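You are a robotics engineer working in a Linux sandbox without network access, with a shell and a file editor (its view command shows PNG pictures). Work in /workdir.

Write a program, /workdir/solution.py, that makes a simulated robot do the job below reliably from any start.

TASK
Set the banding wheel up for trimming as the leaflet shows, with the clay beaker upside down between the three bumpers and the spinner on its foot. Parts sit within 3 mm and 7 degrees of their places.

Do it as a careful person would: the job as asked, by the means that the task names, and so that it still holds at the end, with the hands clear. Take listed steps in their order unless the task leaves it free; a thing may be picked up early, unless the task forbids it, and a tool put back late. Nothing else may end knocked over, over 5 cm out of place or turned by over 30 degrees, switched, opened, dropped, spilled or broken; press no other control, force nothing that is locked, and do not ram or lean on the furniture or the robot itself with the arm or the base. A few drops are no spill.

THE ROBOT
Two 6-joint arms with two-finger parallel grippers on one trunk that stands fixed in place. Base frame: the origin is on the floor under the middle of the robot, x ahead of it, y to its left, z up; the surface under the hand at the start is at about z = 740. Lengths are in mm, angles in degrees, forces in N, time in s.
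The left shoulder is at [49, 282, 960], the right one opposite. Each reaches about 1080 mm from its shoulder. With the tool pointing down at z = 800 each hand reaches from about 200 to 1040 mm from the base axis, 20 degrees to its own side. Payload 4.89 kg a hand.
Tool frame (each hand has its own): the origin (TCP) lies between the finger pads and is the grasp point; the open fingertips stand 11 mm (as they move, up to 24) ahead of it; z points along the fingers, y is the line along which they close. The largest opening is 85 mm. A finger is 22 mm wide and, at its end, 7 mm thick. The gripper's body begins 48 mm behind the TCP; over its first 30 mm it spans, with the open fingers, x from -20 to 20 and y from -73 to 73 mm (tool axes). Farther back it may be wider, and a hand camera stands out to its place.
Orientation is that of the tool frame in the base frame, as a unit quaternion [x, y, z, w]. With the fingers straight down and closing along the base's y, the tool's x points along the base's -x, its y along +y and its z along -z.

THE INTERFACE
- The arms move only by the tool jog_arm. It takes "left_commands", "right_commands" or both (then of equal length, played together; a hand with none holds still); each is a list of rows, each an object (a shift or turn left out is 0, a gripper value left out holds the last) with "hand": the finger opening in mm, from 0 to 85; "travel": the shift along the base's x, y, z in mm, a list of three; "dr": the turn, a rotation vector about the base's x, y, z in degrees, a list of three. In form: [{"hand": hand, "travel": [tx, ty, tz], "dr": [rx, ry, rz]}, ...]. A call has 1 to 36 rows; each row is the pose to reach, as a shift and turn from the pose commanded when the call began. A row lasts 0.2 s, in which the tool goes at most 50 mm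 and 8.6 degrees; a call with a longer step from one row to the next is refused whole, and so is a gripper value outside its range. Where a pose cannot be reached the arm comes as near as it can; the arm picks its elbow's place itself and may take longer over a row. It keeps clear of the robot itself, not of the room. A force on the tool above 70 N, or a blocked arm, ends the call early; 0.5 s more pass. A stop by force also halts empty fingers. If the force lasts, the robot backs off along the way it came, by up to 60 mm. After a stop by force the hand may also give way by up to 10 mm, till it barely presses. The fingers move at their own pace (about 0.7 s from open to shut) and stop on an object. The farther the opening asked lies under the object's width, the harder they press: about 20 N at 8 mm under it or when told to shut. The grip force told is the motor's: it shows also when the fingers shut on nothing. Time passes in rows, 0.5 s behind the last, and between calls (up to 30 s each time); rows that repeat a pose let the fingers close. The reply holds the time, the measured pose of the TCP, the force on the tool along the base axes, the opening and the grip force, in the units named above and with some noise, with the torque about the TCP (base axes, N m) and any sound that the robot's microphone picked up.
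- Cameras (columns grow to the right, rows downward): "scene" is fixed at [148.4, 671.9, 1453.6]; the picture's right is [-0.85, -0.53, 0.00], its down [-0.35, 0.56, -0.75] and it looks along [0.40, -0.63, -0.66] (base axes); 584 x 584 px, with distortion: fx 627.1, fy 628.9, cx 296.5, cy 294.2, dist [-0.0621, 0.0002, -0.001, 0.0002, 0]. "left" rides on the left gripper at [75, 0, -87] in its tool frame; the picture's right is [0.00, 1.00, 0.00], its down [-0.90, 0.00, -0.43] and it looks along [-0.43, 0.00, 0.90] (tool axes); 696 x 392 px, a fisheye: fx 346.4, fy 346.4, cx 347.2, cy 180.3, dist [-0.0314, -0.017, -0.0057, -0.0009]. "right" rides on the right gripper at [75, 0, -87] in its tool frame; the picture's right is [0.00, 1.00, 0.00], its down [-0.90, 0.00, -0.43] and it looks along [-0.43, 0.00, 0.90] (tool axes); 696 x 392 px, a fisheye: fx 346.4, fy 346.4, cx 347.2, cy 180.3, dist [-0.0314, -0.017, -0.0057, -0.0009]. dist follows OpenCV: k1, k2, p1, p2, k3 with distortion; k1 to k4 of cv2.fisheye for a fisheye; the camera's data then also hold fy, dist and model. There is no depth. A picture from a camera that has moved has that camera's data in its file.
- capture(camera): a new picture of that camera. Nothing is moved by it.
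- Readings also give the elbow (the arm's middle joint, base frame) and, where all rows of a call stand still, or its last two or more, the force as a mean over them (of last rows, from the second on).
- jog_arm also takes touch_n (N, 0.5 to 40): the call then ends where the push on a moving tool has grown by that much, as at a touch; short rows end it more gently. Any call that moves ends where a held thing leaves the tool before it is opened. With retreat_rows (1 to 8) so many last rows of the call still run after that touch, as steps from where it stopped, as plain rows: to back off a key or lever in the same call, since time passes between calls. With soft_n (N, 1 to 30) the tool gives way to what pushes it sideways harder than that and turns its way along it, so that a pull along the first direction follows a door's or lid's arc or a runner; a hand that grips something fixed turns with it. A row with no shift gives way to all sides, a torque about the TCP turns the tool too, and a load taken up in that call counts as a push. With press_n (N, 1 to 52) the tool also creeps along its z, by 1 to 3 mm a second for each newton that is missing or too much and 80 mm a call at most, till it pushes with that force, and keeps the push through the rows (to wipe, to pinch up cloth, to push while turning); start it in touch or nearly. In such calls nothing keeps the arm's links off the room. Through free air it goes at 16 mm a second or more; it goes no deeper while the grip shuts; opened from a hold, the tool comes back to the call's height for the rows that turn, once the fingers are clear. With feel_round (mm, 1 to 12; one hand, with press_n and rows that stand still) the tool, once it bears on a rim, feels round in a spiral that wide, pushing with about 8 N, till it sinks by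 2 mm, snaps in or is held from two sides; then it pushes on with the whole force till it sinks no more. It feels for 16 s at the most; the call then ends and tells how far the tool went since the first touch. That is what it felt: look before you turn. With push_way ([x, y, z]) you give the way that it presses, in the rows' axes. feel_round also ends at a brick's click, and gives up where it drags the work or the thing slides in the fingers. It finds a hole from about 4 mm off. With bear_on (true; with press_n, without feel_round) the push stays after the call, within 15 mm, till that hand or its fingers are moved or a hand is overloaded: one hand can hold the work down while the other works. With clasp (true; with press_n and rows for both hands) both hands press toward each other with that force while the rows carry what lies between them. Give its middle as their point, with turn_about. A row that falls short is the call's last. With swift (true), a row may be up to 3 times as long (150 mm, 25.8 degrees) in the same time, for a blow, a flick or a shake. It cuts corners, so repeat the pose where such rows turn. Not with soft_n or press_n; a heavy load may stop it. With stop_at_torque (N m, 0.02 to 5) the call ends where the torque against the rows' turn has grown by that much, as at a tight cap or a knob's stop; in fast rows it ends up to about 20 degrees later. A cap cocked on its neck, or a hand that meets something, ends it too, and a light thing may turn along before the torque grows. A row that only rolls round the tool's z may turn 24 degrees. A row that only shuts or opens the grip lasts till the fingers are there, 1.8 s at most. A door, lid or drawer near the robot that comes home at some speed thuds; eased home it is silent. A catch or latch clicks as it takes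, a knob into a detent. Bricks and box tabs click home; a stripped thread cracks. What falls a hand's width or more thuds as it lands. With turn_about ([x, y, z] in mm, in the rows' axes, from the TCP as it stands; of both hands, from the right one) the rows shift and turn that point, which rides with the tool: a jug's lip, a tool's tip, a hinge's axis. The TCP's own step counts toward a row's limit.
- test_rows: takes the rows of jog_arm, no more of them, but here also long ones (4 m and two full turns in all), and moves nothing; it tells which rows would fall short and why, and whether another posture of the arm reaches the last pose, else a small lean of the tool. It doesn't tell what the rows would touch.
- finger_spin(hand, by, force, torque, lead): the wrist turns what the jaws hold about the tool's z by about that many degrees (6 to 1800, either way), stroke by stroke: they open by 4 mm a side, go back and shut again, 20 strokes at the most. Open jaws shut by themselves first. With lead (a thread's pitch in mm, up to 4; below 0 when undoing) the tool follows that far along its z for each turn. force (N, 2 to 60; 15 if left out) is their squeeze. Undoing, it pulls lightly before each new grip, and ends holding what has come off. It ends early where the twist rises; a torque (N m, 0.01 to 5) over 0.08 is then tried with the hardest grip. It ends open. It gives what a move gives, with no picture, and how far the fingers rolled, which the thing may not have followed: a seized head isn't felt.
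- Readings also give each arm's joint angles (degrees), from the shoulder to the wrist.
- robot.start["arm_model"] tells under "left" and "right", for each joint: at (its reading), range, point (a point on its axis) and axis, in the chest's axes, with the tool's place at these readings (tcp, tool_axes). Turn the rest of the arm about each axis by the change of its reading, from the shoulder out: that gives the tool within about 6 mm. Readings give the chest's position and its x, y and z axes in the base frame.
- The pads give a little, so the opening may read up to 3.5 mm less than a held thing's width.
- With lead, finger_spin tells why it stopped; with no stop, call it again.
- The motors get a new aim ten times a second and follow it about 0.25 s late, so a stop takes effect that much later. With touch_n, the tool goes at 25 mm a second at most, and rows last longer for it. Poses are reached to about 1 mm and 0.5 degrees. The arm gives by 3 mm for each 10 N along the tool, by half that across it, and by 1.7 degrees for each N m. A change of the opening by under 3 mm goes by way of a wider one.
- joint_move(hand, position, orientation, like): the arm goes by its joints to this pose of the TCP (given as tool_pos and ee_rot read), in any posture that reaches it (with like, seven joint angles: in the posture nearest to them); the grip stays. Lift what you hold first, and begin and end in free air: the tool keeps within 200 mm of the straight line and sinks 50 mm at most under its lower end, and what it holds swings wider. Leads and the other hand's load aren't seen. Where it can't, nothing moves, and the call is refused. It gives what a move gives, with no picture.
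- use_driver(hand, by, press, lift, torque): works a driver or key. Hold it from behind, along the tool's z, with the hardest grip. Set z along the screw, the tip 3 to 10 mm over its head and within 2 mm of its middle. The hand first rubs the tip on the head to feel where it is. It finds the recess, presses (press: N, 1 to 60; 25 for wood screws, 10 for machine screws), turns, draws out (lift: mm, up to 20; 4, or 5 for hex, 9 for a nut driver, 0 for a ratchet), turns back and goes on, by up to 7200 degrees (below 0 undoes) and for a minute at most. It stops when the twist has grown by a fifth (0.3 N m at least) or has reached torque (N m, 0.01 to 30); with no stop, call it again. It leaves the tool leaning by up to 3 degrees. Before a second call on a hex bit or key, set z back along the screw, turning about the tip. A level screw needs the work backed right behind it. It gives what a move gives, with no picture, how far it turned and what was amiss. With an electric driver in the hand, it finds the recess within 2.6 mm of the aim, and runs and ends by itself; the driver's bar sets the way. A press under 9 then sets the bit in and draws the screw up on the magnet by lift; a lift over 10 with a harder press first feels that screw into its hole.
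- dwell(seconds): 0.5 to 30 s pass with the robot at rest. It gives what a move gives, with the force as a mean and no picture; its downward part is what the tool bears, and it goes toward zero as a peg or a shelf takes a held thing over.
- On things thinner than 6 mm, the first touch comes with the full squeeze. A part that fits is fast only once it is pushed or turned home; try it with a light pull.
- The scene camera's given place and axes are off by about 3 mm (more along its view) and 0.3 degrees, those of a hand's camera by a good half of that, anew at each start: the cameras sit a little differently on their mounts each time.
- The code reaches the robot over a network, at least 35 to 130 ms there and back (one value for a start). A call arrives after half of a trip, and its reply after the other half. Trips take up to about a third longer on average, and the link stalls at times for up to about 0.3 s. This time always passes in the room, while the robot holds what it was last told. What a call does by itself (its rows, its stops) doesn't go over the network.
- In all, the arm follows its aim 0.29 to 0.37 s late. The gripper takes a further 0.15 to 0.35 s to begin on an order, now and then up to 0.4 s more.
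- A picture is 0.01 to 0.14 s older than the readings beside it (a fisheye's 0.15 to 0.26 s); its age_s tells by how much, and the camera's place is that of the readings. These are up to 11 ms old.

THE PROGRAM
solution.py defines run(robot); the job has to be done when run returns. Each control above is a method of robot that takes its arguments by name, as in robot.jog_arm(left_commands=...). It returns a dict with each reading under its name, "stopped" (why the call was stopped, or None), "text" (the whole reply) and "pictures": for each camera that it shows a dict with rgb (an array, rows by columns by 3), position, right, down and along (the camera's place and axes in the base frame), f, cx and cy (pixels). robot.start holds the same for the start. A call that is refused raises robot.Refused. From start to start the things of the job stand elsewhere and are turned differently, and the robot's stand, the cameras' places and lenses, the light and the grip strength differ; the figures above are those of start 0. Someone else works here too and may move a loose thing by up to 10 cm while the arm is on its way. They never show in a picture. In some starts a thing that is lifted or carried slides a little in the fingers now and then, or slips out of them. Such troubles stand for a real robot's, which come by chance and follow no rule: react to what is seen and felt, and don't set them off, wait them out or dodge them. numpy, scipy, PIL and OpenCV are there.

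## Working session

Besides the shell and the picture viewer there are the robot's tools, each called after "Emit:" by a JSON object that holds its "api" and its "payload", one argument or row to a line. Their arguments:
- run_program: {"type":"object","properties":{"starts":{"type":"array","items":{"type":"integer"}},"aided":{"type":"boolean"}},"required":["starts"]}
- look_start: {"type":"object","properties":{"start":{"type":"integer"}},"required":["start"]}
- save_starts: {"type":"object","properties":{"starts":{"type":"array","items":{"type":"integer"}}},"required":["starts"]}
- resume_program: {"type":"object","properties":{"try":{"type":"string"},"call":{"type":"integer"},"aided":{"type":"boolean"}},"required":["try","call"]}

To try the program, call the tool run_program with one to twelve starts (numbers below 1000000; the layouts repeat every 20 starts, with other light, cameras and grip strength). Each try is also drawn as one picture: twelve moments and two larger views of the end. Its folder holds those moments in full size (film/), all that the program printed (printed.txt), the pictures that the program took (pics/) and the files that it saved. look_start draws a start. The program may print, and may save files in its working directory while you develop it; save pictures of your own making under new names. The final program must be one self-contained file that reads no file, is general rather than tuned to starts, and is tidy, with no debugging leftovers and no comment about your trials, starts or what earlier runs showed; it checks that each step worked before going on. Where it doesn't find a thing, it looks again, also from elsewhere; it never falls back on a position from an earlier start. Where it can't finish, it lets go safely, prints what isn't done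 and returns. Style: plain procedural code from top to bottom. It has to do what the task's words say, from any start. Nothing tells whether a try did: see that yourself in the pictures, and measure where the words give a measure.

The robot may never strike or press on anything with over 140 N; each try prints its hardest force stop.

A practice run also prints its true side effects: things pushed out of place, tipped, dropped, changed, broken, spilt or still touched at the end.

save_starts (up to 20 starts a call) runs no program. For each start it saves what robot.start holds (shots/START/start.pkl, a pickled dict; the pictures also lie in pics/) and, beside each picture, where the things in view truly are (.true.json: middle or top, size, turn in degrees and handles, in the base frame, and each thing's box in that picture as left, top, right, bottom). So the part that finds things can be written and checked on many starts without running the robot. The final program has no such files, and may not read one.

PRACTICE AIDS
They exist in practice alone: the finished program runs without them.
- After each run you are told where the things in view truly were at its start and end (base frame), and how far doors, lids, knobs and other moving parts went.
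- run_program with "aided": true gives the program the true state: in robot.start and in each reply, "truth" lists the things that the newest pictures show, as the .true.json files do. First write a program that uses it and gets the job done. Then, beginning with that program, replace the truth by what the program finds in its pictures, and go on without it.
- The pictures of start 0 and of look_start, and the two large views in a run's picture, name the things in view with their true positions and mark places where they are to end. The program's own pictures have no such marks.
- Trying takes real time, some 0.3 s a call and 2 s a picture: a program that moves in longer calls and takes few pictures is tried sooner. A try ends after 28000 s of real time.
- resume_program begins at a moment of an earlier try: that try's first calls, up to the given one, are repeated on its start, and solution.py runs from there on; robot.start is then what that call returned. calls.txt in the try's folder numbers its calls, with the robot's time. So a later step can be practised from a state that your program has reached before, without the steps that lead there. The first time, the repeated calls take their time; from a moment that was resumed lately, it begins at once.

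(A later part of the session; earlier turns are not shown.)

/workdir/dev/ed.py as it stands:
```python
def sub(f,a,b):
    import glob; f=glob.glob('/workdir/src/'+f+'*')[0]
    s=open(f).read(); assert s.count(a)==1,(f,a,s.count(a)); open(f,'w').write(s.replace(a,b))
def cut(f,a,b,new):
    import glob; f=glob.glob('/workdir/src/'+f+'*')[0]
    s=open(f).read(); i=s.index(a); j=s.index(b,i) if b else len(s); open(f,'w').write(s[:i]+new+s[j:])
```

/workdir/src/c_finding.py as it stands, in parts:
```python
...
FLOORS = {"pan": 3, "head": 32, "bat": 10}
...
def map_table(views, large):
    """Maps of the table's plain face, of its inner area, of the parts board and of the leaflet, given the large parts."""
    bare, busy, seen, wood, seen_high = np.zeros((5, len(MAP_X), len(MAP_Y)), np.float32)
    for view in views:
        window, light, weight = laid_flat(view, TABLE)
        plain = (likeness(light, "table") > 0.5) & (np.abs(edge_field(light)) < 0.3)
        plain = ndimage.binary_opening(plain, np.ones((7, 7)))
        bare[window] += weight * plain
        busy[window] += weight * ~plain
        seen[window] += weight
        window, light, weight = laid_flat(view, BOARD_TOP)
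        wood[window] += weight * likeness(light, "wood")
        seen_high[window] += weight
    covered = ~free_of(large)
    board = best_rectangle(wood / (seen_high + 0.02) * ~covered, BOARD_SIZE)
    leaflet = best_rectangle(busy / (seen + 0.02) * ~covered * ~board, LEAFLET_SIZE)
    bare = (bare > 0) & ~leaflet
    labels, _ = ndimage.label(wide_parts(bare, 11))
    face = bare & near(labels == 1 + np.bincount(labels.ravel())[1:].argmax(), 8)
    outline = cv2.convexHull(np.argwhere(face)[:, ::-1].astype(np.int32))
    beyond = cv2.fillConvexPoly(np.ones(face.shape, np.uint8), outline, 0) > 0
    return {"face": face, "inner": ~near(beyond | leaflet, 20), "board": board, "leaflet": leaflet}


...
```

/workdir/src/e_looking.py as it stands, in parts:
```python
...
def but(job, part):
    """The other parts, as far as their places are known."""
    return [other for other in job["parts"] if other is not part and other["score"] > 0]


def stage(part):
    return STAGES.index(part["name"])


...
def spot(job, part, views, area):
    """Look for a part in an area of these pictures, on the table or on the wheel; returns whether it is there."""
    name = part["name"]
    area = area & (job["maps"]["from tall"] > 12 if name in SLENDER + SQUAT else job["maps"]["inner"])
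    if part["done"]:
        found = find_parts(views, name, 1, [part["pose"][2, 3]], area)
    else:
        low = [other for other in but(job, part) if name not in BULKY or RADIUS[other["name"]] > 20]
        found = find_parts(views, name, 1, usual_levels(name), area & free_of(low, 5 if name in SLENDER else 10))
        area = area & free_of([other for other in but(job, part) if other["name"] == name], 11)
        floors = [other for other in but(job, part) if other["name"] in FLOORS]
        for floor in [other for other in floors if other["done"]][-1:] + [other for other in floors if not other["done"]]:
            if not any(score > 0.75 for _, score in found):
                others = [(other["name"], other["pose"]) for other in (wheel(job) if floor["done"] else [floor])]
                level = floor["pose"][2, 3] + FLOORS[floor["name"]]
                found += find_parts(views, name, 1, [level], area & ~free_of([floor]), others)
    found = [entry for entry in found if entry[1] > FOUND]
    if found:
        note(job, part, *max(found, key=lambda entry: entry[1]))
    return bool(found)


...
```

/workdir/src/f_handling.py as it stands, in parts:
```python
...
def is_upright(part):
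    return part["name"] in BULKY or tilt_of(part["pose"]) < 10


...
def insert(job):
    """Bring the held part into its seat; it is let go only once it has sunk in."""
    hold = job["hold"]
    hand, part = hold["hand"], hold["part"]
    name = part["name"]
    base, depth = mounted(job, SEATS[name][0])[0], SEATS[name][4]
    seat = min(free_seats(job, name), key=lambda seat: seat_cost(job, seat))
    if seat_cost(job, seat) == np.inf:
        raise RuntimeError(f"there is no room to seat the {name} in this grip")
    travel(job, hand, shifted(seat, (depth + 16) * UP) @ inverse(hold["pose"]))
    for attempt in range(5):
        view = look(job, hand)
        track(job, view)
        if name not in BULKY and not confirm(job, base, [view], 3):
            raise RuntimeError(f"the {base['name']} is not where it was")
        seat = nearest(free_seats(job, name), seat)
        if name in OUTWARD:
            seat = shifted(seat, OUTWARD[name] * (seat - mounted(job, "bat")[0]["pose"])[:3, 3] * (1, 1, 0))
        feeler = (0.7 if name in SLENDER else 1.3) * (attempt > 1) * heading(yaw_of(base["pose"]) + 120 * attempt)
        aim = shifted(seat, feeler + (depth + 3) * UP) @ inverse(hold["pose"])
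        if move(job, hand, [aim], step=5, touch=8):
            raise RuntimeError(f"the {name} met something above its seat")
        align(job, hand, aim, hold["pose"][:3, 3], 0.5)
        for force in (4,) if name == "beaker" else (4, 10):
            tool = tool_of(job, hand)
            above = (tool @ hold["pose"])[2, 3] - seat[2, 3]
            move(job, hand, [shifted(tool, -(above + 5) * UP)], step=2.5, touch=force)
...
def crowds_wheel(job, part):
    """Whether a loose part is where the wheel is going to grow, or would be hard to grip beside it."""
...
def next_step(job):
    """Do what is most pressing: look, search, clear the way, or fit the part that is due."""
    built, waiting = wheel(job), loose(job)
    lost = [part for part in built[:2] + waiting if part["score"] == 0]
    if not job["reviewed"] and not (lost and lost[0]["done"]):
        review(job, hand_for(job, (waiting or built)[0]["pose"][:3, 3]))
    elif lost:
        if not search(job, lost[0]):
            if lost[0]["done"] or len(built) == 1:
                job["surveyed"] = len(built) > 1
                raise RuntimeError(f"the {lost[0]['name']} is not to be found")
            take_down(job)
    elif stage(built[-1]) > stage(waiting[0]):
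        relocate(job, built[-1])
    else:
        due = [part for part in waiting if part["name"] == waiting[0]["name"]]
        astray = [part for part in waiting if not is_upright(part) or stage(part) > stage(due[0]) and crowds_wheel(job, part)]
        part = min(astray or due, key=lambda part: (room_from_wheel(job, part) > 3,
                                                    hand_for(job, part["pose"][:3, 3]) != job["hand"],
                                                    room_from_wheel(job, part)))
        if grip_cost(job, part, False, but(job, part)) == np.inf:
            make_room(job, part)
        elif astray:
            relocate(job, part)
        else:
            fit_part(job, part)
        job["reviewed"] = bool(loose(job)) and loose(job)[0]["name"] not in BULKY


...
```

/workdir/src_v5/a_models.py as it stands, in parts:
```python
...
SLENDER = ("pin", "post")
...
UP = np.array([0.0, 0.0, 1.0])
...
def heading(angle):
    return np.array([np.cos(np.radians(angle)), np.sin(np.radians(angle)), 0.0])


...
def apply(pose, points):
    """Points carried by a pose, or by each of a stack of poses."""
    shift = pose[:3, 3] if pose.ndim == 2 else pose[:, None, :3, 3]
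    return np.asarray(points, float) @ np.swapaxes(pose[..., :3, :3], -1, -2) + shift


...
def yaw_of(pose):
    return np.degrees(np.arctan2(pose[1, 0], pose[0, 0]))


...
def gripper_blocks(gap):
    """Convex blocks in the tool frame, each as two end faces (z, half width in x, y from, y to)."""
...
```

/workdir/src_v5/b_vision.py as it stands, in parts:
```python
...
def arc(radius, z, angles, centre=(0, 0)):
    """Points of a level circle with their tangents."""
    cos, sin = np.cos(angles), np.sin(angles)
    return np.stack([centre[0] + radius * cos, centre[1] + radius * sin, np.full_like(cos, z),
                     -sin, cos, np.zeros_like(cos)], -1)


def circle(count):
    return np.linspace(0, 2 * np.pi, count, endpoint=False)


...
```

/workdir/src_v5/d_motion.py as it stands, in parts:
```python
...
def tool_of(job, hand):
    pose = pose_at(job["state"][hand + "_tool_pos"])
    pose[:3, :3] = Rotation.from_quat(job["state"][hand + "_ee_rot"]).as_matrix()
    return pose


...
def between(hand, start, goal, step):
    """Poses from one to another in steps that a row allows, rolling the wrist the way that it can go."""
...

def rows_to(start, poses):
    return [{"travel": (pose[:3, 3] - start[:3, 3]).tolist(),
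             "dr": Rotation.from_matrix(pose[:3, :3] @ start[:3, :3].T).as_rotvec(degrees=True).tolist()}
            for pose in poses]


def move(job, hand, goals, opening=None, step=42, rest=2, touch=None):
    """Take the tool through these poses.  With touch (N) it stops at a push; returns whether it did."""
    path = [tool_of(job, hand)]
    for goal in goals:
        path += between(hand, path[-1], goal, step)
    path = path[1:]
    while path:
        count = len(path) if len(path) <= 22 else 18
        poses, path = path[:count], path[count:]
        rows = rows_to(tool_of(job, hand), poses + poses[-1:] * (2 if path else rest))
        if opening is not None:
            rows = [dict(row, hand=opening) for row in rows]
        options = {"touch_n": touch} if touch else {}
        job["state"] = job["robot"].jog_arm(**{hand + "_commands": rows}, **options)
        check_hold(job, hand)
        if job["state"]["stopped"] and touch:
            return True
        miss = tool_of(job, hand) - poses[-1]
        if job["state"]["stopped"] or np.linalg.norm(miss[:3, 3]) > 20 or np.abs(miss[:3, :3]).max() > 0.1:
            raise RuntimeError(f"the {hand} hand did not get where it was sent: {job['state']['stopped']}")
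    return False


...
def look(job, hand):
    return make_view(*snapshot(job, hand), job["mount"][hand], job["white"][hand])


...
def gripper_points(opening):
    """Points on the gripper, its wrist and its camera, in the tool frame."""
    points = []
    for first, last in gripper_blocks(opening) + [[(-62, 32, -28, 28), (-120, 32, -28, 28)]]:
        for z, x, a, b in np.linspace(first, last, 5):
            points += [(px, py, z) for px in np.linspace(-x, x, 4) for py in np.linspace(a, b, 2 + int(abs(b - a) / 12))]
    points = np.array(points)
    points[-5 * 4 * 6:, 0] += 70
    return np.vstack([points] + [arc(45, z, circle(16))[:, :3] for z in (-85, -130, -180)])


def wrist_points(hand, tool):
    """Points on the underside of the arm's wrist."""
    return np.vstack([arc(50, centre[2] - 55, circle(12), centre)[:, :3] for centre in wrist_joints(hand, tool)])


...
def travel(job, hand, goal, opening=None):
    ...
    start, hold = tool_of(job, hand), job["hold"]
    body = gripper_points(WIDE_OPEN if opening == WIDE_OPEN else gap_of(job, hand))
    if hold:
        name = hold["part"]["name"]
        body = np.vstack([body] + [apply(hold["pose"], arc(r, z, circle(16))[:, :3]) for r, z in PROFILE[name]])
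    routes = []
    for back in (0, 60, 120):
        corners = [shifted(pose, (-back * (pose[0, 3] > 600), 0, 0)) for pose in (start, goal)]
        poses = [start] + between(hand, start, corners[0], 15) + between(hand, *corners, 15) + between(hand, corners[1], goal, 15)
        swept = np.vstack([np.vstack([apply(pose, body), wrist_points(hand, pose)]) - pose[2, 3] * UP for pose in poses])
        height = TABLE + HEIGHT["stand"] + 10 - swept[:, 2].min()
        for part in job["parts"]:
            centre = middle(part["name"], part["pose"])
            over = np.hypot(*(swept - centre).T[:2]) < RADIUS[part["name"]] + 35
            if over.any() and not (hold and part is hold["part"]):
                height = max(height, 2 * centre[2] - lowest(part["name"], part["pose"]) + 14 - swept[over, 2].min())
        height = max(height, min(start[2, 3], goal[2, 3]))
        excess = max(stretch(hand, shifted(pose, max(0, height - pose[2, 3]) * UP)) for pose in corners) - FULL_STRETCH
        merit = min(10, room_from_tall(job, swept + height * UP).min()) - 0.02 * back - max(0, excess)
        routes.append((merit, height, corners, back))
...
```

```bash
cd /workdir && grep -E "=====|!!" runs/031_start139/trace.txt | cut -c1-120; head -c 600 solution.py | head -5; wc -l solution.py
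```

```text
 232.3  relocate ======== head cpu 35
 281.1  relocate ======== post cpu 39
 316.7  relocate ======== post cpu 43
 369.7  fit_part ======== pan cpu 46
 402.9  fit_part ======== bearing cpu 49
 446.7  fit_part ======== head cpu 53
 480.9  fit_part ======== pin cpu 55
 511.1  fit_part ======== pin cpu 57
 541.2  fit_part ======== pin cpu 60
 578.2  fit_part ======== bat cpu 63
 608.7  fit_part ======== post cpu 65
 640.1  fit_part ======== post cpu 67
 673.2  fit_part ======== post cpu 68
 706.2  fit_part ======== bumper cpu 70
 741.5  fit_part ======== bumper cpu 72
 761.0      !! move RuntimeError('the bumper slipped out of the fingers')
 793.6  fit_part ======== bumper cpu 79
 820.9  fit_part ======== bumper cpu 81
 838.4      !! move RuntimeError('the bumper slipped out of the fingers')
 871.4  fit_part ======== bumper cpu 87
 903.9  fit_part ======== beaker cpu 89
 940.9  fit_part ======== spinner cpu 91
"""Set the banding wheel up for trimming, in the order of the leaflet.

Lengths are in mm and angles in degrees.  The pose of a part or of a tool is a
4 x 4 matrix; a part's origin is the middle of its foot and its z is its axis.
"""
1728 solution.py
```

View /workdir/runs/031_start139/film.png

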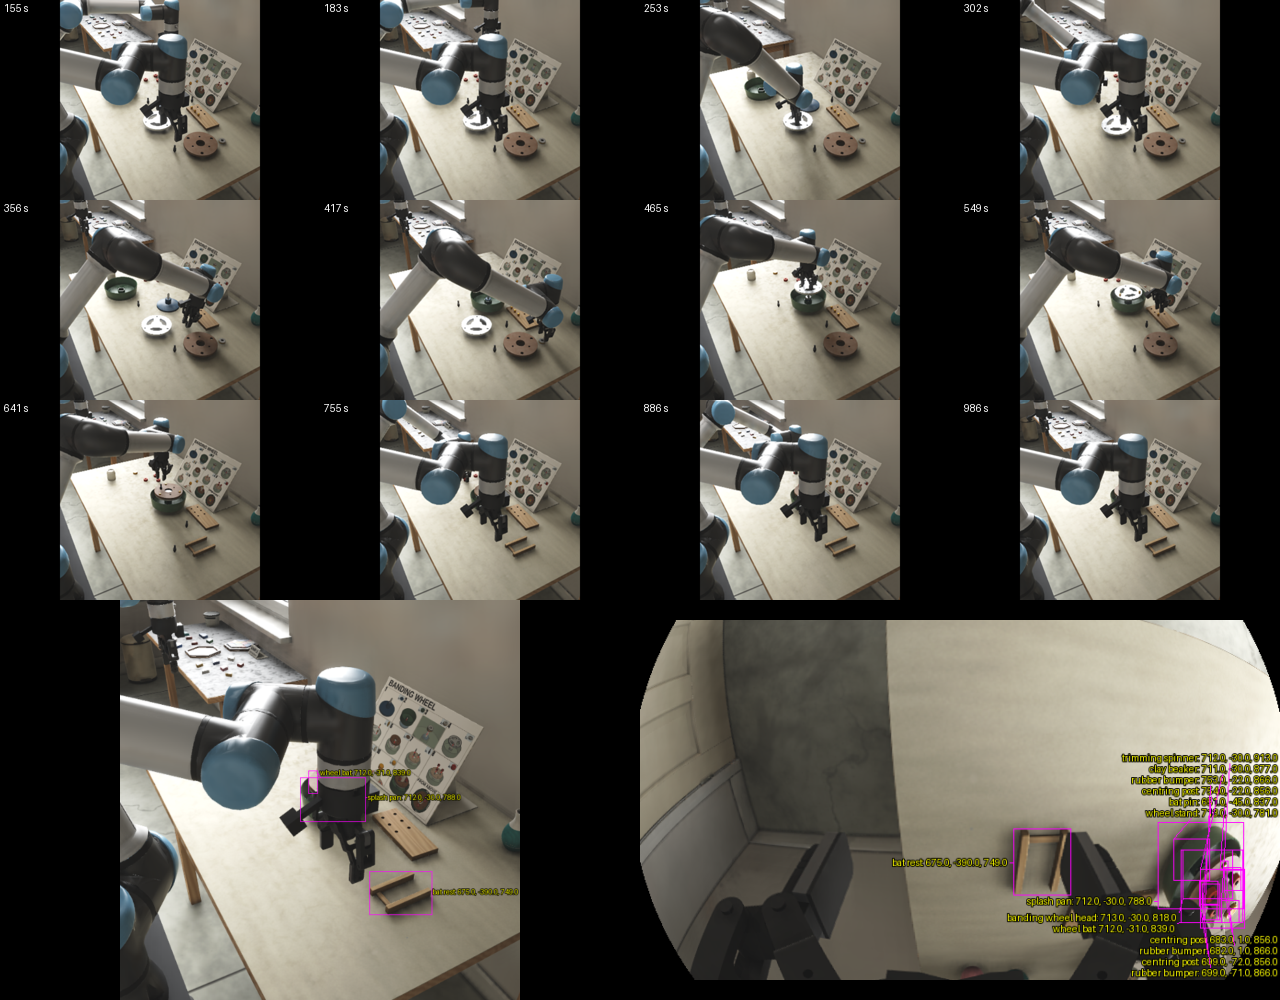

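```bash
cd /workdir && cat dev/build.py; awk 'length>120{print FILENAME":"FNR": "length}' src/*.py; python3 - <<'EOF'
import ast,glob,re
src=''.join(open(f).read()+'\n\n' for f in sorted(glob.glob('/workdir/src/*.py')))
t=ast.parse(src)
names=[]
for n in t.body:
    if isinstance(n,ast.FunctionDef): names.append(n.name)
    elif isinstance(n,ast.Assign):
        for x in n.targets:
            names+= [y.id for y in ast.walk(x) if isinstance(y,ast.Name)]
used={}
for n in ast.walk(t):
    if isinstance(n,ast.Name) and isinstance(n.ctx,ast.Load): used[n.id]=used.get(n.id,0)+1
print('unused globals',[n for n in names if n not in used])
for f in t.body:
    if isinstance(f,ast.FunctionDef):
        st={n.id for n in ast.walk(f) if isinstance(n,ast.Name) and isinstance(n.ctx,ast.Store)}|{a.arg for a in f.args.args}
        ld={n.id for n in ast.walk(f) if isinstance(n,ast.Name) and isinstance(n.ctx,ast.Load)}
        if st-ld-{'_'}: print('unused in',f.name,st-ld-{'_'})
        sh=st&set(names)
        if sh: print('shadows in',f.name,sh)
        und=ld-st-set(names)-set(dir(__builtins__))-{'np','cv2','ndimage','Rotation'}-{a.arg for n in ast.walk(f) if isinstance(n,(ast.Lambda,ast.FunctionDef)) for a in n.args.args}-{n.name for n in ast.walk(f) if isinstance(n,(ast.FunctionDef,ast.ExceptHandler))}
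        if und: print('undefined in',f.name,und)
EOF
```

```text
import glob,sys
s='\n\n'.join(open(f).read() for f in sorted(glob.glob('/workdir/src/*.py')))
if 'final' not in sys.argv:
    s+=open('/workdir/dev/tail.py').read()
    for a in sys.argv[1:]: s+='\n'+a+'\n'
compile(s,'solution.py','exec'); open('/workdir/solution.py','w').write(s); print(len(s.splitlines()),'lines')
src/c_finding.py:130: 122
src/d_motion.py:128: 121
src/d_motion.py:192: 130
src/d_motion.py:193: 121
src/e_looking.py:163: 122
src/f_handling.py:368: 126
unused globals ['run']
shadows in insert {'attempt'}
```

```bash
cd /workdir && python3 - <<'EOF'
import sys; sys.path.insert(0,'dev')
from ed import *
sub('c','''    """Maps of the table's plain face, of its inner area, of the parts board and of the leaflet, given the large parts."""''',
 '''    """Maps of the table's plain face and inner area, of the parts board and of the leaflet, given the large parts."""''')
sub('d','''            points += [(px, py, z) for px in np.linspace(-x, x, 4) for py in np.linspace(a, b, 2 + int(abs(b - a) / 12))]
''','''            across = np.linspace(a, b, 2 + int(abs(b - a) / 12))
            points += [(px, py, z) for px in np.linspace(-x, x, 4) for py in across]
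''')
sub('d','''    """Points on the gripper, its wrist and its camera, in the tool frame."""
    points = []
    for first, last in gripper_blocks(opening) + [[(-62, 32, -28, 28), (-120, 32, -28, 28)]]:
        for z, x, a, b in np.linspace(first, last, 5):
            across = np.linspace(a, b, 2 + int(abs(b - a) / 12))
            points += [(px, py, z) for px in np.linspace(-x, x, 4) for py in across]
    points = np.array(points)
    points[-5 * 4 * 6:, 0] += 70
    return np.vstack([points] + [arc(45, z, circle(16))[:, :3] for z in (-85, -130, -180)])
''','''    """Points on the gripper, its camera and its wrist, in the tool frame."""
    points = [(x, y, z) for x in np.linspace(38, 102, 4) for y in np.linspace(-28, 28, 6)
              for z in np.linspace(-62, -120, 5)]
    for first, last in gripper_blocks(opening):
        for z, half, a, b in np.linspace(first, last, 5):
            across = np.linspace(a, b, 2 + int(abs(b - a) / 12))
            points += [(x, y, z) for x in np.linspace(-half, half, 4) for y in across]
    return np.vstack([points] + [arc(45, z, circle(16))[:, :3] for z in (-85, -130, -180)])
''')
sub('d','''        poses = [start] + between(hand, start, corners[0], 15) + between(hand, *corners, 15) + between(hand, corners[1], goal, 15)
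        swept = np.vstack([np.vstack([apply(pose, body), wrist_points(hand, pose)]) - pose[2, 3] * UP for pose in poses])
''','''        swept = np.vstack([np.vstack([apply(pose, body), wrist_points(hand, pose)]) - pose[2, 3] * UP
                           for pose in path_through(hand, [start, *corners, goal], 15)])
''')
sub('d','''def rows_to(start, poses):''','''def path_through(hand, goals, step):
    path = goals[:1]
    for goal in goals[1:]:
        path += between(hand, path[-1], goal, step)
    return path


def rows_to(start, poses):''')
sub('d','''    path = [tool_of(job, hand)]
    for goal in goals:
        path += between(hand, path[-1], goal, step)
    path = path[1:]
''','''    path = path_through(hand, [tool_of(job, hand), *goals], step)[1:]
''')
sub('e','''        floors = [other for other in but(job, part) if other["name"] in FLOORS]
        for floor in [other for other in floors if other["done"]][-1:] + [other for other in floors if not other["done"]]:
''','''        floors = [other for other in but(job, part) if other["name"] in FLOORS]
        topmost = [floor for floor in floors if floor["done"]][-1:]
        for floor in topmost + [floor for floor in floors if not floor["done"]]:
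''')
sub('f','''        astray = [part for part in waiting if not is_upright(part) or stage(part) > stage(due[0]) and crowds_wheel(job, part)]
''','''        astray = [part for part in waiting
                  if not is_upright(part) or stage(part) > stage(due[0]) and crowds_wheel(job, part)]
''')
sub('f','''    for attempt in range(5):
        view = look(job, hand)''','''    for number in range(5):
        view = look(job, hand)''')
sub('f','''        feeler = (0.7 if name in SLENDER else 1.3) * (attempt > 1) * heading(yaw_of(base["pose"]) + 120 * attempt)''',
'''        feeler = (0.7 if name in SLENDER else 1.3) * (number > 1) * heading(yaw_of(base["pose"]) + 120 * number)''')
EOF
awk 'length>120{print FILENAME":"FNR": "length}' src/*.py
python3 - <<'EOF'
import glob,numpy as np
def mod(d):
    g={}
    for f in sorted(glob.glob('/workdir/'+d+'/*.py')): exec(compile(open(f).read(),f,'exec'),g)
    return g
a,b=mod('src'),mod('src_v5')
for o in (30,85):
    A,B=a['gripper_points'](o),b['gripper_points'](o)
    print(A.shape,B.shape,np.allclose(np.array(sorted(map(tuple,A.round(5)))),np.array(sorted(map(tuple,B.round(5))))))
EOF
python3 dev/build.py "_LIMIT=1800"
```

```text
(744, 3) (744, 3) True
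(744, 3) (744, 3) True
1734 lines
```

Emit:
{"api": "run_program", "payload": {
  "starts": [180,181,182,183,184,185,186,187,188,189,194,198],
  "aided": true
}}

```text
start 180: the program ran to its end; ended at 782 s after 438 calls; force stops 0; side effects: none; picture: runs/032_start180/film.png
truly, at the start (base frame, mm): wheel stand middle [563.0, -34.0, 781.0], turned -97.0 degrees; splash pan middle [358.0, 119.0, 768.0], turned -179.0 degrees; thrust bearing middle [689.0, -409.0, 746.0], turned -60.0 degrees; banding wheel head middle [343.0, -128.0, 756.0], turned 168.0 degrees; wheel bat middle [476.0, -400.0, 763.0], turned -73.0 degrees; bat pin middle [690.0, -180.0, 758.0], turned -90.0 degrees; centring post middle [783.0, -267.0, 761.0], turned 36.0 degrees; rubber bumper middle [729.0, -17.0, 748.0], turned -137.0 degrees; bat pin middle [704.0, -66.0, 752.0], turned 172.0 degrees; centring post middle [820.0, -317.0, 761.0], turned 159.0 degrees; rubber bumper middle [743.0, 319.0, 748.0], turned 149.0 degrees; bat pin middle [690.0, -250.0, 758.0], turned -90.0 degrees; centring post middle [738.0, -129.0, 761.0], turned -66.0 degrees; rubber bumper middle [624.0, 326.0, 748.0], turned -88.0 degrees; clay beaker middle [559.0, 366.0, 773.0], turned -77.0 degrees; trimming spinner middle [568.0, 267.0, 747.0], turned -132.0 degrees
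truly, at the end (base frame, mm): wheel stand middle [563.0, -34.0, 781.0], turned -97.0 degrees; splash pan middle [563.0, -33.0, 788.0], turned -178.0 degrees; thrust bearing middle [563.0, -33.0, 796.0], turned -120.0 degrees; banding wheel head middle [563.0, -34.0, 818.0], turned 178.0 degrees; wheel bat middle [563.0, -33.0, 839.0], turned -61.0 degrees; bat pin middle [618.0, -4.0, 837.0], turned -77.0 degrees; centring post middle [524.0, -54.0, 856.0], turned 35.0 degrees; rubber bumper middle [564.0, 11.0, 866.0], turned -64.0 degrees; bat pin middle [509.0, -1.0, 837.0], turned -112.0 degrees; centring post middle [600.0, -55.0, 856.0], turned -173.0 degrees; rubber bumper middle [524.0, -53.0, 866.0], turned 118.0 degrees; bat pin middle [561.0, -97.0, 837.0], turned -76.0 degrees; centring post middle [564.0, 10.0, 856.0], turned -97.0 degrees; rubber bumper middle [600.0, -55.0, 866.0], turned -119.0 degrees; clay beaker middle [563.0, -33.0, 877.0], turned -130.0 degrees; trimming spinner middle [563.0, -33.0, 913.0], turned -82.0 degrees
Setback: the bearing slipped out of the fingers
Setback: the spinner slipped out of the fingers
The wheel is set up.

start 181: the program ran to its end; ended at 664 s after 389 calls; force stops 0; side effects: none; picture: runs/032_start181/film.png
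truly, at the start (base frame, mm): wheel stand middle [374.0, 17.0, 781.0], turned -104.0 degrees; splash pan middle [439.0, 240.0, 768.0], turned 177.0 degrees; thrust bearing middle [690.0, -349.0, 746.0], turned -167.0 degrees; banding wheel head middle [433.0, -173.0, 756.0], turned 9.0 degrees; wheel bat middle [565.0, -405.0, 763.0], turned -88.0 degrees; bat pin middle [690.0, -130.0, 758.0], turned -90.0 degrees; centring post middle [786.0, -244.0, 761.0], turned -111.0 degrees; rubber bumper middle [646.0, 80.0, 748.0], turned 15.0 degrees; bat pin middle [592.0, -101.0, 752.0], turned -38.0 degrees; centring post middle [530.0, 75.0, 761.0], turned -92.0 degrees; rubber bumper middle [640.0, 308.0, 748.0], turned -121.0 degrees; bat pin middle [690.0, -200.0, 758.0], turned -90.0 degrees; centring post middle [481.0, 24.0, 761.0], turned -131.0 degrees; rubber bumper middle [682.0, 418.0, 748.0], turned -88.0 degrees; clay beaker middle [435.0, 431.0, 773.0], turned -62.0 degrees; trimming spinner middle [623.0, 370.0, 747.0], turned -140.0 degrees
truly, at the end (base frame, mm): splash pan middle [374.0, 17.0, 788.0], turned 146.0 degrees; banding wheel head middle [374.0, 17.0, 818.0], turned 14.0 degrees; wheel bat middle [374.0, 17.0, 839.0], turned 14.0 degrees; bat pin middle [435.0, -1.0, 837.0], turned -77.0 degrees; centring post middle [406.0, 47.0, 856.0], turned -66.0 degrees; rubber bumper middle [332.0, 29.0, 866.0], turned 29.0 degrees; bat pin middle [359.0, 78.0, 837.0], turned -9.0 degrees; centring post middle [385.0, -26.0, 856.0], turned -138.0 degrees; rubber bumper middle [406.0, 47.0, 866.0], turned -152.0 degrees; bat pin middle [329.0, -27.0, 837.0], turned -61.0 degrees; centring post middle [333.0, 29.0, 856.0], turned -132.0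 degrees; rubber bumper middle [385.0, -26.0, 866.0], turned -150.0 degrees; clay beaker middle [375.0, 17.0, 877.0], turned -124.0 degrees; trimming spinner middle [374.0, 17.0, 913.0], turned -180.0 degrees; bat rest middle [564.0, -405.0, 749.0], turned -88.0 degrees
The wheel is set up.

start 182: the program ran to its end; ended at 724 s after 431 calls; force stops 0; side effects: none; picture: runs/032_start182/film.png
truly, at the start (base frame, mm): wheel stand middle [420.0, 11.0, 781.0], turned -90.0 degrees; splash pan middle [527.0, 218.0, 768.0], turned -88.0 degrees; thrust bearing middle [711.0, -215.0, 746.0], turned 60.0 degrees; banding wheel head middle [433.0, -174.0, 756.0], turned -18.0 degrees; wheel bat middle [559.0, -413.0, 763.0], turned -107.0 degrees; bat pin middle [635.0, 32.0, 752.0], turned 25.0 degrees; centring post middle [770.0, -295.0, 761.0], turned -118.0 degrees; rubber bumper middle [679.0, 72.0, 748.0], turned -20.0 degrees; bat pin middle [589.0, -56.0, 746.0], turned -159.0 degrees; centring post middle [667.0, 144.0, 761.0], turned 165.0 degrees; rubber bumper middle [751.0, 253.0, 748.0], turned -94.0 degrees; bat pin middle [619.0, -178.0, 758.0], turned -73.0 degrees; centring post middle [770.0, -134.0, 761.0], turned -1.0 degrees; rubber bumper middle [761.0, 428.0, 748.0], turned -84.0 degrees; clay beaker middle [475.0, 405.0, 773.0], turned -99.0 degrees; trimming spinner middle [667.0, 333.0, 747.0], turned -93.0 degrees
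truly, at the end (base frame, mm): splash pan middle [420.0, 11.0, 788.0], turned -105.0 degrees; banding wheel head middle [420.0, 10.0, 818.0], turned 0.0 degrees; wheel bat middle [419.0, 10.0, 839.0], turned 0.0 degrees; bat pin middle [475.0, -21.0, 838.0], turned 25.0 degrees; centring post middle [457.0, 32.0, 856.0], turned -88.0 degrees; rubber bumper middle [457.0, 32.0, 866.0], turned -34.0 degrees; bat pin middle [366.0, -22.0, 837.0], turned 99.0 degrees; centring post middle [381.0, 31.0, 856.0], turned 146.0 degrees; rubber bumper middle [381.0, 32.0, 866.0], turned -127.0 degrees; bat pin middle [419.0, 73.0, 837.0], turned -43.0 degrees; centring post middle [419.0, -33.0, 856.0], turned -15.0 degrees; rubber bumper middle [419.0, -34.0, 866.0], turned -143.0 degrees; clay beaker middle [419.0, 11.0, 877.0], turned -143.0 degrees; trimming spinner middle [419.0, 11.0, 913.0], turned -124.0 degrees; bat rest middle [559.0, -413.0, 749.0], turned -107.0 degrees
The wheel is set up.

start 183: the program ran to its end; ended at 647 s after 350 calls; force stops 0; side effects: none; picture: runs/032_start183/film.png
truly, at the start (base frame, mm): wheel stand middle [572.0, -35.0, 781.0], turned -107.0 degrees; splash pan middle [586.0, 173.0, 768.0], turned -89.0 degrees; thrust bearing middle [807.0, -310.0, 761.0], turned -180.0 degrees; banding wheel head middle [544.0, -234.0, 756.0], turned 71.0 degrees; wheel bat middle [615.0, -463.0, 763.0], turned -82.0 degrees; bat pin middle [726.0, -99.0, 752.0], turned -8.0 degrees; centring post middle [866.0, -361.0, 761.0], turned 149.0 degrees; rubber bumper middle [754.0, 41.0, 748.0], turned 33.0 degrees; bat pin middle [770.0, -227.0, 758.0], turned -91.0 degrees; centring post middle [799.0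, -44.0, 761.0], turned -158.0 degrees; rubber bumper middle [833.0, 214.0, 748.0], turned -113.0 degrees; bat pin middle [769.0, -262.0, 758.0], turned -91.0 degrees; centring post middle [835.0, -142.0, 761.0], turned -172.0 degrees; rubber bumper middle [840.0, 290.0, 748.0], turned -110.0 degrees; clay beaker middle [538.0, 381.0, 773.0], turned -102.0 degrees; trimming spinner middle [640.0, 346.0, 747.0], turned -143.0 degrees
truly, at the end (base frame, mm): splash pan middle [571.0, -35.0, 788.0], turned -105.0 degrees; banding wheel head middle [572.0, -35.0, 818.0], turned 121.0 degrees; wheel bat middle [571.0, -35.0, 839.0], turned 1.0 degrees; bat pin middle [627.0, -66.0, 837.0], turned -22.0 degrees; rubber bumper middle [534.0, -14.0, 866.0], turned -12.0 degrees; bat pin middle [571.0, 28.0, 837.0], turned -136.0 degrees; centring post middle [534.0, -14.0, 856.0], turned -141.0 degrees; rubber bumper middle [572.0, -79.0, 866.0], turned -109.0 degrees; bat pin middle [518.0, -67.0, 837.0], turned -61.0 degrees; centring post middle [572.0, -78.0, 856.0], turned -141.0 degrees; rubber bumper middle [609.0, -13.0, 866.0], turned -109.0 degrees; clay beaker middle [571.0, -35.0, 877.0], turned -147.0 degrees; trimming spinner middle [570.0, -35.0, 913.0], turned -173.0 degrees; bat rest middle [614.0, -462.0, 749.0], turned -81.0 degrees
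Setback: the bumper is not where it was
The wheel is set up.

start 184: the program ran to its end; ended at 764 s after 403 calls; force stops 0; side effects: none; picture: runs/032_start184/film.png
truly, at the start (base frame, mm): wheel stand middle [690.0, -48.0, 781.0], turned -43.0 degrees; splash pan middle [633.0, 180.0, 768.0], turned -96.0 degrees; thrust bearing middle [823.0, -386.0, 746.0], turned -85.0 degrees; banding wheel head middle [579.0, -238.0, 756.0], turned -89.0 degrees; wheel bat middle [625.0, -483.0, 763.0], turned -75.0 degrees; bat pin middle [827.0, -132.0, 758.0], turned -90.0 degrees; centring post middle [827.0, 86.0, 761.0], turned 111.0 degrees; rubber bumper middle [847.0, 8.0, 748.0], turned -90.0 degrees; bat pin middle [827.0, -167.0, 758.0], turned -90.0 degrees; centring post middle [845.0, -30.0, 761.0], turned -74.0 degrees; rubber bumper middle [905.0, 320.0, 748.0], turned -15.0 degrees; bat pin middle [827.0, -202.0, 758.0], turned -90.0 degrees; centring post middle [716.0, -172.0, 761.0], turned -125.0 degrees; rubber bumper middle [850.0, 380.0, 748.0], turned -107.0 degrees; clay beaker middle [578.0, 365.0, 773.0], turned -102.0 degrees; trimming spinner middle [689.0, 359.0, 747.0], turned -62.0 degrees
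truly, at the end (base frame, mm): wheel stand middle [690.0, -48.0, 781.0], turned -43.0 degrees; splash pan middle [690.0, -48.0, 788.0], turned -96.0 degrees; thrust bearing middle [690.0, -48.0, 796.0], turned -70.0 degrees; banding wheel head middle [690.0, -48.0, 818.0], turned -75.0 degrees; wheel bat middle [689.0, -48.0, 839.0], turned -75.0 degrees; bat pin middle [673.0, -109.0, 837.0], turned 0.0 degrees; centring post middle [648.0, -59.0, 856.0], turned 96.0 degrees; rubber bumper middle [647.0, -59.0, 866.0], turned 0.0 degrees; bat pin middle [751.0, -32.0, 837.0], turned -151.0 degrees; centring post middle [701.0, -6.0, 856.0], turned -74.0 degrees; rubber bumper middle [701.0, -5.0, 866.0], turned -45.0 degrees; bat pin middle [646.0, -3.0, 837.0], turned -60.0 degrees; centring post middle [720.0, -79.0, 856.0], turned 145.0 degrees; rubber bumper middle [720.0, -78.0, 866.0], turned -137.0 degrees; clay beaker middle [689.0, -48.0, 877.0], turned -162.0 degrees; trimming spinner middle [689.0, -48.0, 913.0], turned -92.0 degrees
Setback: the post slipped out of the fingers
The wheel is set up.

start 185: the program ran to its end; ended at 1920 s after 705 calls; force stops 0; side effects: none; picture: runs/032_start185/film.png
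truly, at the start (base frame, mm): wheel stand middle [750.0, 0.0, 781.0], turned 87.0 degrees; splash pan middle [389.0, 160.0, 768.0], turned -164.0 degrees; thrust bearing middle [674.0, -193.0, 746.0], turned 175.0 degrees; banding wheel head middle [468.0, -237.0, 756.0], turned 101.0 degrees; wheel bat middle [529.0, -467.0, 763.0], turned -85.0 degrees; bat pin middle [745.0, -157.0, 758.0], turned -90.0 degrees; centring post middle [537.0, -65.0, 761.0], turned 60.0 degrees; rubber bumper middle [701.0, 126.0, 748.0], turned -118.0 degrees; bat pin middle [745.0, -192.0, 758.0], turned -90.0 degrees; centring post middle [796.0, -364.0, 747.0], turned 173.0 degrees; rubber bumper middle [688.0, 291.0, 748.0], turned 113.0 degrees; bat pin middle [746.0, -227.0, 758.0], turned -90.0 degrees; centring post middle [634.0, 72.0, 761.0], turned 155.0 degrees; rubber bumper middle [741.0, 328.0, 748.0], turned -89.0 degrees; clay beaker middle [537.0, 366.0, 773.0], turned -80.0 degrees; trimming spinner middle [620.0, 342.0, 747.0], turned -58.0 degrees
truly, at the end (base frame, mm): wheel stand middle [750.0, 0.0, 781.0], turned 87.0 degrees; splash pan middle [751.0, 0.0, 791.0], turned -162.0 degrees; thrust bearing middle [750.0, 0.0, 796.0], turned 175.0 degrees; banding wheel head middle [776.0, 15.0, 816.0], turned 112.0 degrees; wheel bat middle [529.0, -467.0, 763.0], turned -85.0 degrees; bat pin middle [745.0, -157.0, 758.0], turned -90.0 degrees; centring post middle [537.0, -65.0, 761.0], turned 60.0 degrees; rubber bumper middle [701.0, 126.0, 748.0], turned -118.0 degrees; bat pin middle [745.0, -192.0, 758.0], turned -90.0 degrees; centring post middle [641.0, -320.0, 762.0], turned 135.0 degrees; rubber bumper middle [688.0, 291.0, 748.0], turned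 113.0 degrees; bat pin middle [746.0, -227.0, 758.0], turned -90.0 degrees; centring post middle [634.0, 72.0, 761.0], turned 155.0 degrees; rubber bumper middle [741.0, 328.0, 748.0], turned -89.0 degrees; clay beaker middle [537.0, 366.0, 773.0], turned -80.0 degrees; trimming spinner middle [620.0, 342.0, 747.0], turned -58.0 degrees
Setback: the head slipped out of the fingers
Setback: the head slipped out of the fingers
Setback: the left hand met something on its way down
Setback: the right hand did not get where it was sent: stopped in row 17 (right hand): the held thing left the tool; the commanded pose is now the measured one
Setback: the left hand met something on its way down
Setback: the pan is not where it was
Setback: the pan is not where it was
Traceback (most recent call last):
  File "solution.py", line 1725, in run
    try: _run(robot)
         ~~~~^^^^^^^
  File "solution.py", line 1650, in run
    attempt(job, next_step if job["surveyed"] else survey)
    ~~~~~~~^^^^^^^^^^^^^^^^^^^^^^^^^^^^^^^^^^^^^^^^^^^^^^^
  File "solution.py", line 1731, in attempt
    if job['state']['clock']>_LIMIT: raise TimeoutError('practice time limit')
                                     ^^^^^^^^^^^^^^^^^^^^^^^^^^^^^^^^^^^^^^^^^
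TimeoutError: practice time limit

start 186: the program ran to its end; ended at 662 s after 386 calls; force stops 0; side effects: none; picture: runs/032_start186/film.png
truly, at the start (base frame, mm): wheel stand middle [509.0, -137.0, 781.0], turned -174.0 degrees; splash pan middle [513.0, 75.0, 768.0], turned -91.0 degrees; thrust bearing middle [672.0, -149.0, 746.0], turned -65.0 degrees; banding wheel head middle [428.0, -326.0, 756.0], turned -28.0 degrees; wheel bat middle [495.0, -542.0, 763.0], turned -92.0 degrees; bat pin middle [605.0, -170.0, 752.0], turned -153.0 degrees; centring post middle [692.0, -87.0, 761.0], turned -42.0 degrees; rubber bumper middle [656.0, 43.0, 748.0], turned -163.0 degrees; bat pin middle [709.0, -329.0, 758.0], turned -94.0 degrees; centring post middle [752.0, -221.0, 761.0], turned 16.0 degrees; rubber bumper middle [720.0, 166.0, 748.0], turned -123.0 degrees; bat pin middle [707.0, -364.0, 758.0], turned -94.0 degrees; centring post middle [842.0, -379.0, 761.0], turned -94.0 degrees; rubber bumper middle [668.0, 306.0, 748.0], turned -123.0 degrees; clay beaker middle [460.0, 301.0, 773.0], turned 26.0 degrees; trimming spinner middle [585.0, 257.0, 747.0], turned -101.0 degrees
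truly, at the end (base frame, mm): splash pan middle [509.0, -137.0, 788.0], turned -106.0 degrees; banding wheel head middle [509.0, -137.0, 818.0], turned -16.0 degrees; wheel bat middle [509.0, -137.0, 839.0], turned -16.0 degrees; bat pin middle [553.0, -183.0, 837.0], turned -152.0 degrees; centring post middle [497.0, -178.0, 856.0], turned -91.0 degrees; rubber bumper middle [497.0, -178.0, 866.0], turned -179.0 degrees; bat pin middle [448.0, -153.0, 837.0], turned -4.0 degrees; centring post middle [551.0, -126.0, 856.0], turned 30.0 degrees; rubber bumper middle [479.0, -107.0, 866.0], turned -154.0 degrees; bat pin middle [527.0, -77.0, 837.0], turned -65.0 degrees; centring post middle [479.0, -107.0, 856.0], turned -168.0 degrees; rubber bumper middle [552.0, -126.0, 866.0], turned -154.0 degrees; clay beaker middle [509.0, -137.0, 877.0], turned -20.0 degrees; trimming spinner middle [509.0, -137.0, 913.0], turned -146.0 degrees; bat rest middle [496.0, -542.0, 749.0], turned -92.0 degrees; parts board middle [726.0, -370.0, 747.0], turned -94.0 degrees
Setback: the post slipped out of the fingers
The wheel is set up.

start 187: the program ran to its end; ended at 899 s after 474 calls; force stops 0; side effects: none; picture: runs/032_start187/film.png
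truly, at the start (base frame, mm): wheel stand middle [594.0, -52.0, 781.0], turned -4.0 degrees; splash pan middle [605.0, 171.0, 768.0], turned 99.0 degrees; thrust bearing middle [805.0, -157.0, 756.0], turned 145.0 degrees; banding wheel head middle [583.0, -253.0, 756.0], turned 0.0 degrees; wheel bat middle [571.0, -478.0, 763.0], turned -88.0 degrees; bat pin middle [740.0, -180.0, 758.0], turned -90.0 degrees; centring post middle [792.0, -78.0, 761.0], turned -24.0 degrees; rubber bumper middle [762.0, 135.0, 748.0], turned 3.0 degrees; bat pin middle [709.0, -43.0, 752.0], turned -14.0 degrees; centring post middle [784.0, 31.0, 761.0], turned 95.0 degrees; rubber bumper middle [819.0, 347.0, 748.0], turned -63.0 degrees; bat pin middle [740.0, -250.0, 758.0], turned -90.0 degrees; centring post middle [847.0, -297.0, 761.0], turned 58.0 degrees; rubber bumper middle [730.0, 384.0, 748.0], turned -117.0 degrees; clay beaker middle [542.0, 348.0, 773.0], turned -79.0 degrees; trimming spinner middle [657.0, 337.0, 747.0], turned -179.0 degrees
truly, at the end (base frame, mm): wheel stand middle [594.0, -52.0, 781.0], turned -4.0 degrees; splash pan middle [593.0, -52.0, 788.0], turned 80.0 degrees; banding wheel head middle [594.0, -51.0, 818.0], turned 2.0 degrees; wheel bat middle [594.0, -51.0, 839.0], turned 2.0 degrees; bat pin middle [592.0, 11.0, 837.0], turned -74.0 degrees; centring post middle [595.0, -95.0, 856.0], turned -23.0 degrees; rubber bumper middle [630.0, -29.0, 866.0], turned -10.0 degrees; bat pin middle [540.0, -85.0, 837.0], turned -13.0 degrees; centring post middle [555.0, -31.0, 856.0], turned 98.0 degrees; rubber bumper middle [595.0, -95.0, 866.0], turned -92.0 degrees; bat pin middle [649.0, -81.0, 837.0], turned -73.0 degrees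; centring post middle [630.0, -28.0, 856.0], turned 71.0 degrees; rubber bumper middle [555.0, -31.0, 866.0], turned -160.0 degrees; clay beaker middle [594.0, -51.0, 877.0], turned -107.0 degrees; trimming spinner middle [593.0, -50.0, 913.0], turned 153.0 degrees; bat rest middle [571.0, -478.0, 749.0], turned -88.0 degrees
Setback: the bearing is not where it was
Setback: the bearing slipped out of the fingers
The wheel is set up.

start 188: the program ran to its end; ended at 616 s after 351 calls; force stops 0; side effects: none; picture: runs/032_start188/film.png
truly, at the start (base frame, mm): wheel stand middle [406.0, -13.0, 781.0], turned 4.0 degrees; splash pan middle [549.0, 203.0, 768.0], turned -92.0 degrees; thrust bearing middle [749.0, -405.0, 746.0], turned -122.0 degrees; banding wheel head middle [452.0, -211.0, 756.0], turned -180.0 degrees; wheel bat middle [484.0, -414.0, 763.0], turned -89.0 degrees; bat pin middle [582.0, -113.0, 758.0], turned -81.0 degrees; centring post middle [693.0, 101.0, 761.0], turned 28.0 degrees; rubber bumper middle [742.0, -112.0, 748.0], turned 31.0 degrees; bat pin middle [642.0, -26.0, 752.0], turned -3.0 degrees; centring post middle [654.0, 34.0, 761.0], turned 132.0 degrees; rubber bumper middle [746.0, 315.0, 748.0], turned -25.0 degrees; bat pin middle [593.0, -182.0, 758.0], turned -81.0 degrees; centring post middle [520.0, -100.0, 761.0], turned -23.0 degrees; rubber bumper middle [617.0, 423.0, 748.0], turned -80.0 degrees; clay beaker middle [513.0, 401.0, 773.0], turned -111.0 degrees; trimming spinner middle [586.0, 350.0, 747.0], turned -64.0 degrees
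truly, at the end (base frame, mm): splash pan middle [406.0, -14.0, 788.0], turned -121.0 degrees; banding wheel head middle [406.0, -14.0, 818.0], turned 179.0 degrees; wheel bat middle [407.0, -14.0, 839.0], turned -61.0 degrees; bat pin middle [405.0, -77.0, 837.0], turned -67.0 degrees; centring post middle [369.0, -35.0, 856.0], turned 26.0 degrees; rubber bumper middle [443.0, -37.0, 866.0], turned 44.0 degrees; bat pin middle [352.0, 19.0, 837.0], turned 11.0 degrees; centring post middle [407.0, 29.0, 856.0], turned 146.0 degrees; rubber bumper middle [408.0, 30.0, 866.0], turned -56.0 degrees; bat pin middle [461.0, 17.0, 837.0], turned -67.0 degrees; centring post middle [443.0, -37.0, 856.0], turned -143.0 degrees; rubber bumper middle [368.0, -35.0, 866.0], turned -141.0 degrees; clay beaker middle [407.0, -14.0, 877.0], turned -157.0 degrees; trimming spinner middle [406.0, -14.0, 913.0], turned -94.0 degrees; bat rest middle [483.0, -415.0, 749.0], turned -89.0 degrees
The wheel is set up.

start 189: the program ran to its end; ended at 760 s after 448 calls; force stops 0; side effects: none; picture: runs/032_start189/film.png
truly, at the start (base frame, mm): wheel stand middle [597.0, 24.0, 781.0], turned 1.0 degrees; splash pan middle [440.0, 218.0, 768.0], turned 90.0 degrees; thrust bearing middle [721.0, -158.0, 761.0], turned -97.0 degrees; banding wheel head middle [489.0, -188.0, 756.0], turned 116.0 degrees; wheel bat middle [559.0, -437.0, 763.0], turned -83.0 degrees; bat pin middle [685.0, -28.0, 752.0], turned -175.0 degrees; centring post middle [490.0, 26.0, 761.0], turned -121.0 degrees; rubber bumper middle [678.0, 141.0, 748.0], turned -145.0 degrees; bat pin middle [664.0, -152.0, 758.0], turned -93.0 degrees; centring post middle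 [474.0, -55.0, 761.0], turned 160.0 degrees; rubber bumper middle [781.0, 388.0, 748.0], turned -108.0 degrees; bat pin middle [662.0, -186.0, 758.0], turned -93.0 degrees; centring post middle [788.0, -242.0, 761.0], turned -66.0 degrees; rubber bumper middle [708.0, 419.0, 748.0], turned -84.0 degrees; clay beaker middle [617.0, 311.0, 773.0], turned -128.0 degrees; trimming spinner middle [693.0, 281.0, 747.0], turned -78.0 degrees
truly, at the end (base frame, mm): wheel stand middle [597.0, 24.0, 781.0], turned 1.0 degrees; splash pan middle [596.0, 24.0, 788.0], turned 74.0 degrees; banding wheel head middle [596.0, 24.0, 818.0], turned 121.0 degrees; wheel bat middle [596.0, 25.0, 839.0], turned 1.0 degrees; bat pin middle [651.0, -6.0, 837.0], turned 170.0 degrees; rubber bumper middle [597.0, -18.0, 866.0], turned -70.0 degrees; bat pin middle [542.0, -8.0, 837.0], turned -123.0 degrees; centring post middle [559.0, 46.0, 856.0], turned 162.0 degrees; rubber bumper middle [559.0, 46.0, 866.0], turned -121.0 degrees; bat pin middle [595.0, 88.0, 837.0], turned -76.0 degrees; centring post middle [597.0, -18.0, 856.0], turned -35.0 degrees; rubber bumper middle [633.0, 47.0, 866.0], turned -129.0 degrees; clay beaker middle [596.0, 25.0, 877.0], turned -157.0 degrees; trimming spinner middle [596.0, 26.0, 913.0], turned -107.0 degrees; bat rest middle [559.0, -436.0, 749.0], turned -83.0 degrees
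The wheel is set up.

start 194: the program ran to its end; ended at 709 s after 416 calls; force stops 0; side effects: none; picture: runs/032_start194/film.png
truly, at the start (base frame, mm): wheel stand middle [496.0, -18.0, 781.0], turned -158.0 degrees; splash pan middle [563.0, 197.0, 768.0], turned -88.0 degrees; thrust bearing middle [758.0, -8.0, 746.0], turned -132.0 degrees; banding wheel head middle [492.0, -249.0, 756.0], turned 75.0 degrees; wheel bat middle [608.0, -475.0, 763.0], turned -109.0 degrees; bat pin middle [664.0, -71.0, 746.0], turned -175.0 degrees; centring post middle [616.0, -306.0, 761.0], turned -106.0 degrees; rubber bumper middle [727.0, 188.0, 748.0], turned 9.0 degrees; bat pin middle [683.0, -164.0, 758.0], turned -87.0 degrees; centring post middle [616.0, 66.0, 761.0], turned 132.0 degrees; rubber bumper middle [703.0, 255.0, 748.0], turned -96.0 degrees; bat pin middle [685.0, -199.0, 758.0], turned -87.0 degrees; centring post middle [686.0, -59.0, 761.0], turned 107.0 degrees; rubber bumper middle [561.0, 429.0, 748.0], turned -84.0 degrees; clay beaker middle [530.0, 357.0, 773.0], turned -109.0 degrees; trimming spinner middle [622.0, 337.0, 747.0], turned -89.0 degrees
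truly, at the end (base frame, mm): splash pan middle [495.0, -17.0, 788.0], turned -104.0 degrees; banding wheel head middle [496.0, -18.0, 818.0], turned 119.0 degrees; wheel bat middle [495.0, -18.0, 839.0], turned 0.0 degrees; bat pin middle [549.0, -50.0, 837.0], turned 120.0 degrees; centring post middle [533.0, 4.0, 856.0], turned -75.0 degrees; rubber bumper middle [533.0, 4.0, 866.0], turned -7.0 degrees; bat pin middle [440.0, -49.0, 837.0], turned -133.0 degrees; centring post middle [494.0, -61.0, 856.0], turned -78.0 degrees; rubber bumper middle [457.0, 4.0, 866.0], turned -126.0 degrees; bat pin middle [496.0, 45.0, 837.0], turned -71.0 degrees; centring post middle [457.0, 4.0, 856.0], turned 61.0 degrees; rubber bumper middle [494.0, -61.0, 866.0], turned -144.0 degrees; clay beaker middle [495.0, -17.0, 877.0], turned -155.0 degrees; trimming spinner middle [494.0, -17.0, 913.0], turned -120.0 degrees; bat rest middle [608.0, -475.0, 749.0], turned -109.0 degrees
The wheel is set up.

start 198: the program ran to its end; ended at 759 s after 431 calls; force stops 0; side effects: none; picture: runs/032_start198/film.png
truly, at the start (base frame, mm): wheel stand middle [462.0, -46.0, 781.0], turned -89.0 degrees; splash pan middle [514.0, 186.0, 768.0], turned -72.0 degrees; thrust bearing middle [636.0, -236.0, 746.0], turned 30.0 degrees; banding wheel head middle [492.0, -254.0, 756.0], turned 174.0 degrees; wheel bat middle [591.0, -483.0, 763.0], turned -121.0 degrees; bat pin middle [715.0, -168.0, 758.0], turned -83.0 degrees; centring post middle [803.0, 119.0, 761.0], turned -92.0 degrees; rubber bumper middle [616.0, -68.0, 748.0], turned 151.0 degrees; bat pin middle [720.0, -202.0, 758.0], turned -83.0 degrees; centring post middle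 [822.0, -156.0, 761.0], turned 88.0 degrees; rubber bumper middle [839.0, 275.0, 748.0], turned -94.0 degrees; bat pin middle [724.0, -237.0, 758.0], turned -83.0 degrees; centring post middle [739.0, -106.0, 747.0], turned 17.0 degrees; rubber bumper middle [773.0, 379.0, 748.0], turned -71.0 degrees; clay beaker middle [559.0, 396.0, 773.0], turned -76.0 degrees; trimming spinner middle [629.0, 355.0, 747.0], turned -76.0 degrees
truly, at the end (base frame, mm): splash pan middle [463.0, -46.0, 788.0], turned -119.0 degrees; banding wheel head middle [462.0, -46.0, 818.0], turned -179.0 degrees; wheel bat middle [462.0, -45.0, 839.0], turned -60.0 degrees; bat pin middle [516.0, -14.0, 837.0], turned -128.0 degrees; centring post middle [425.0, -67.0, 856.0], turned -122.0 degrees; rubber bumper middle [500.0, -67.0, 866.0], turned -74.0 degrees; bat pin middle [407.0, -15.0, 837.0], turned 23.0 degrees; centring post middle [462.0, -2.0, 856.0], turned 105.0 degrees; rubber bumper middle [424.0, -67.0, 866.0], turned -138.0 degrees; bat pin middle [462.0, -109.0, 837.0], turned -50.0 degrees; centring post middle [500.0, -67.0, 856.0], turned -161.0 degrees; rubber bumper middle [463.0, -2.0, 866.0], turned -101.0 degrees; clay beaker middle [462.0, -45.0, 877.0], turned -122.0 degrees; trimming spinner middle [461.0, -44.0, 913.0], turned -107.0 degrees; bat rest middle [592.0, -483.0, 749.0], turned -121.0 degrees
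Setback: the pan is not where it was
The wheel is set up.
```

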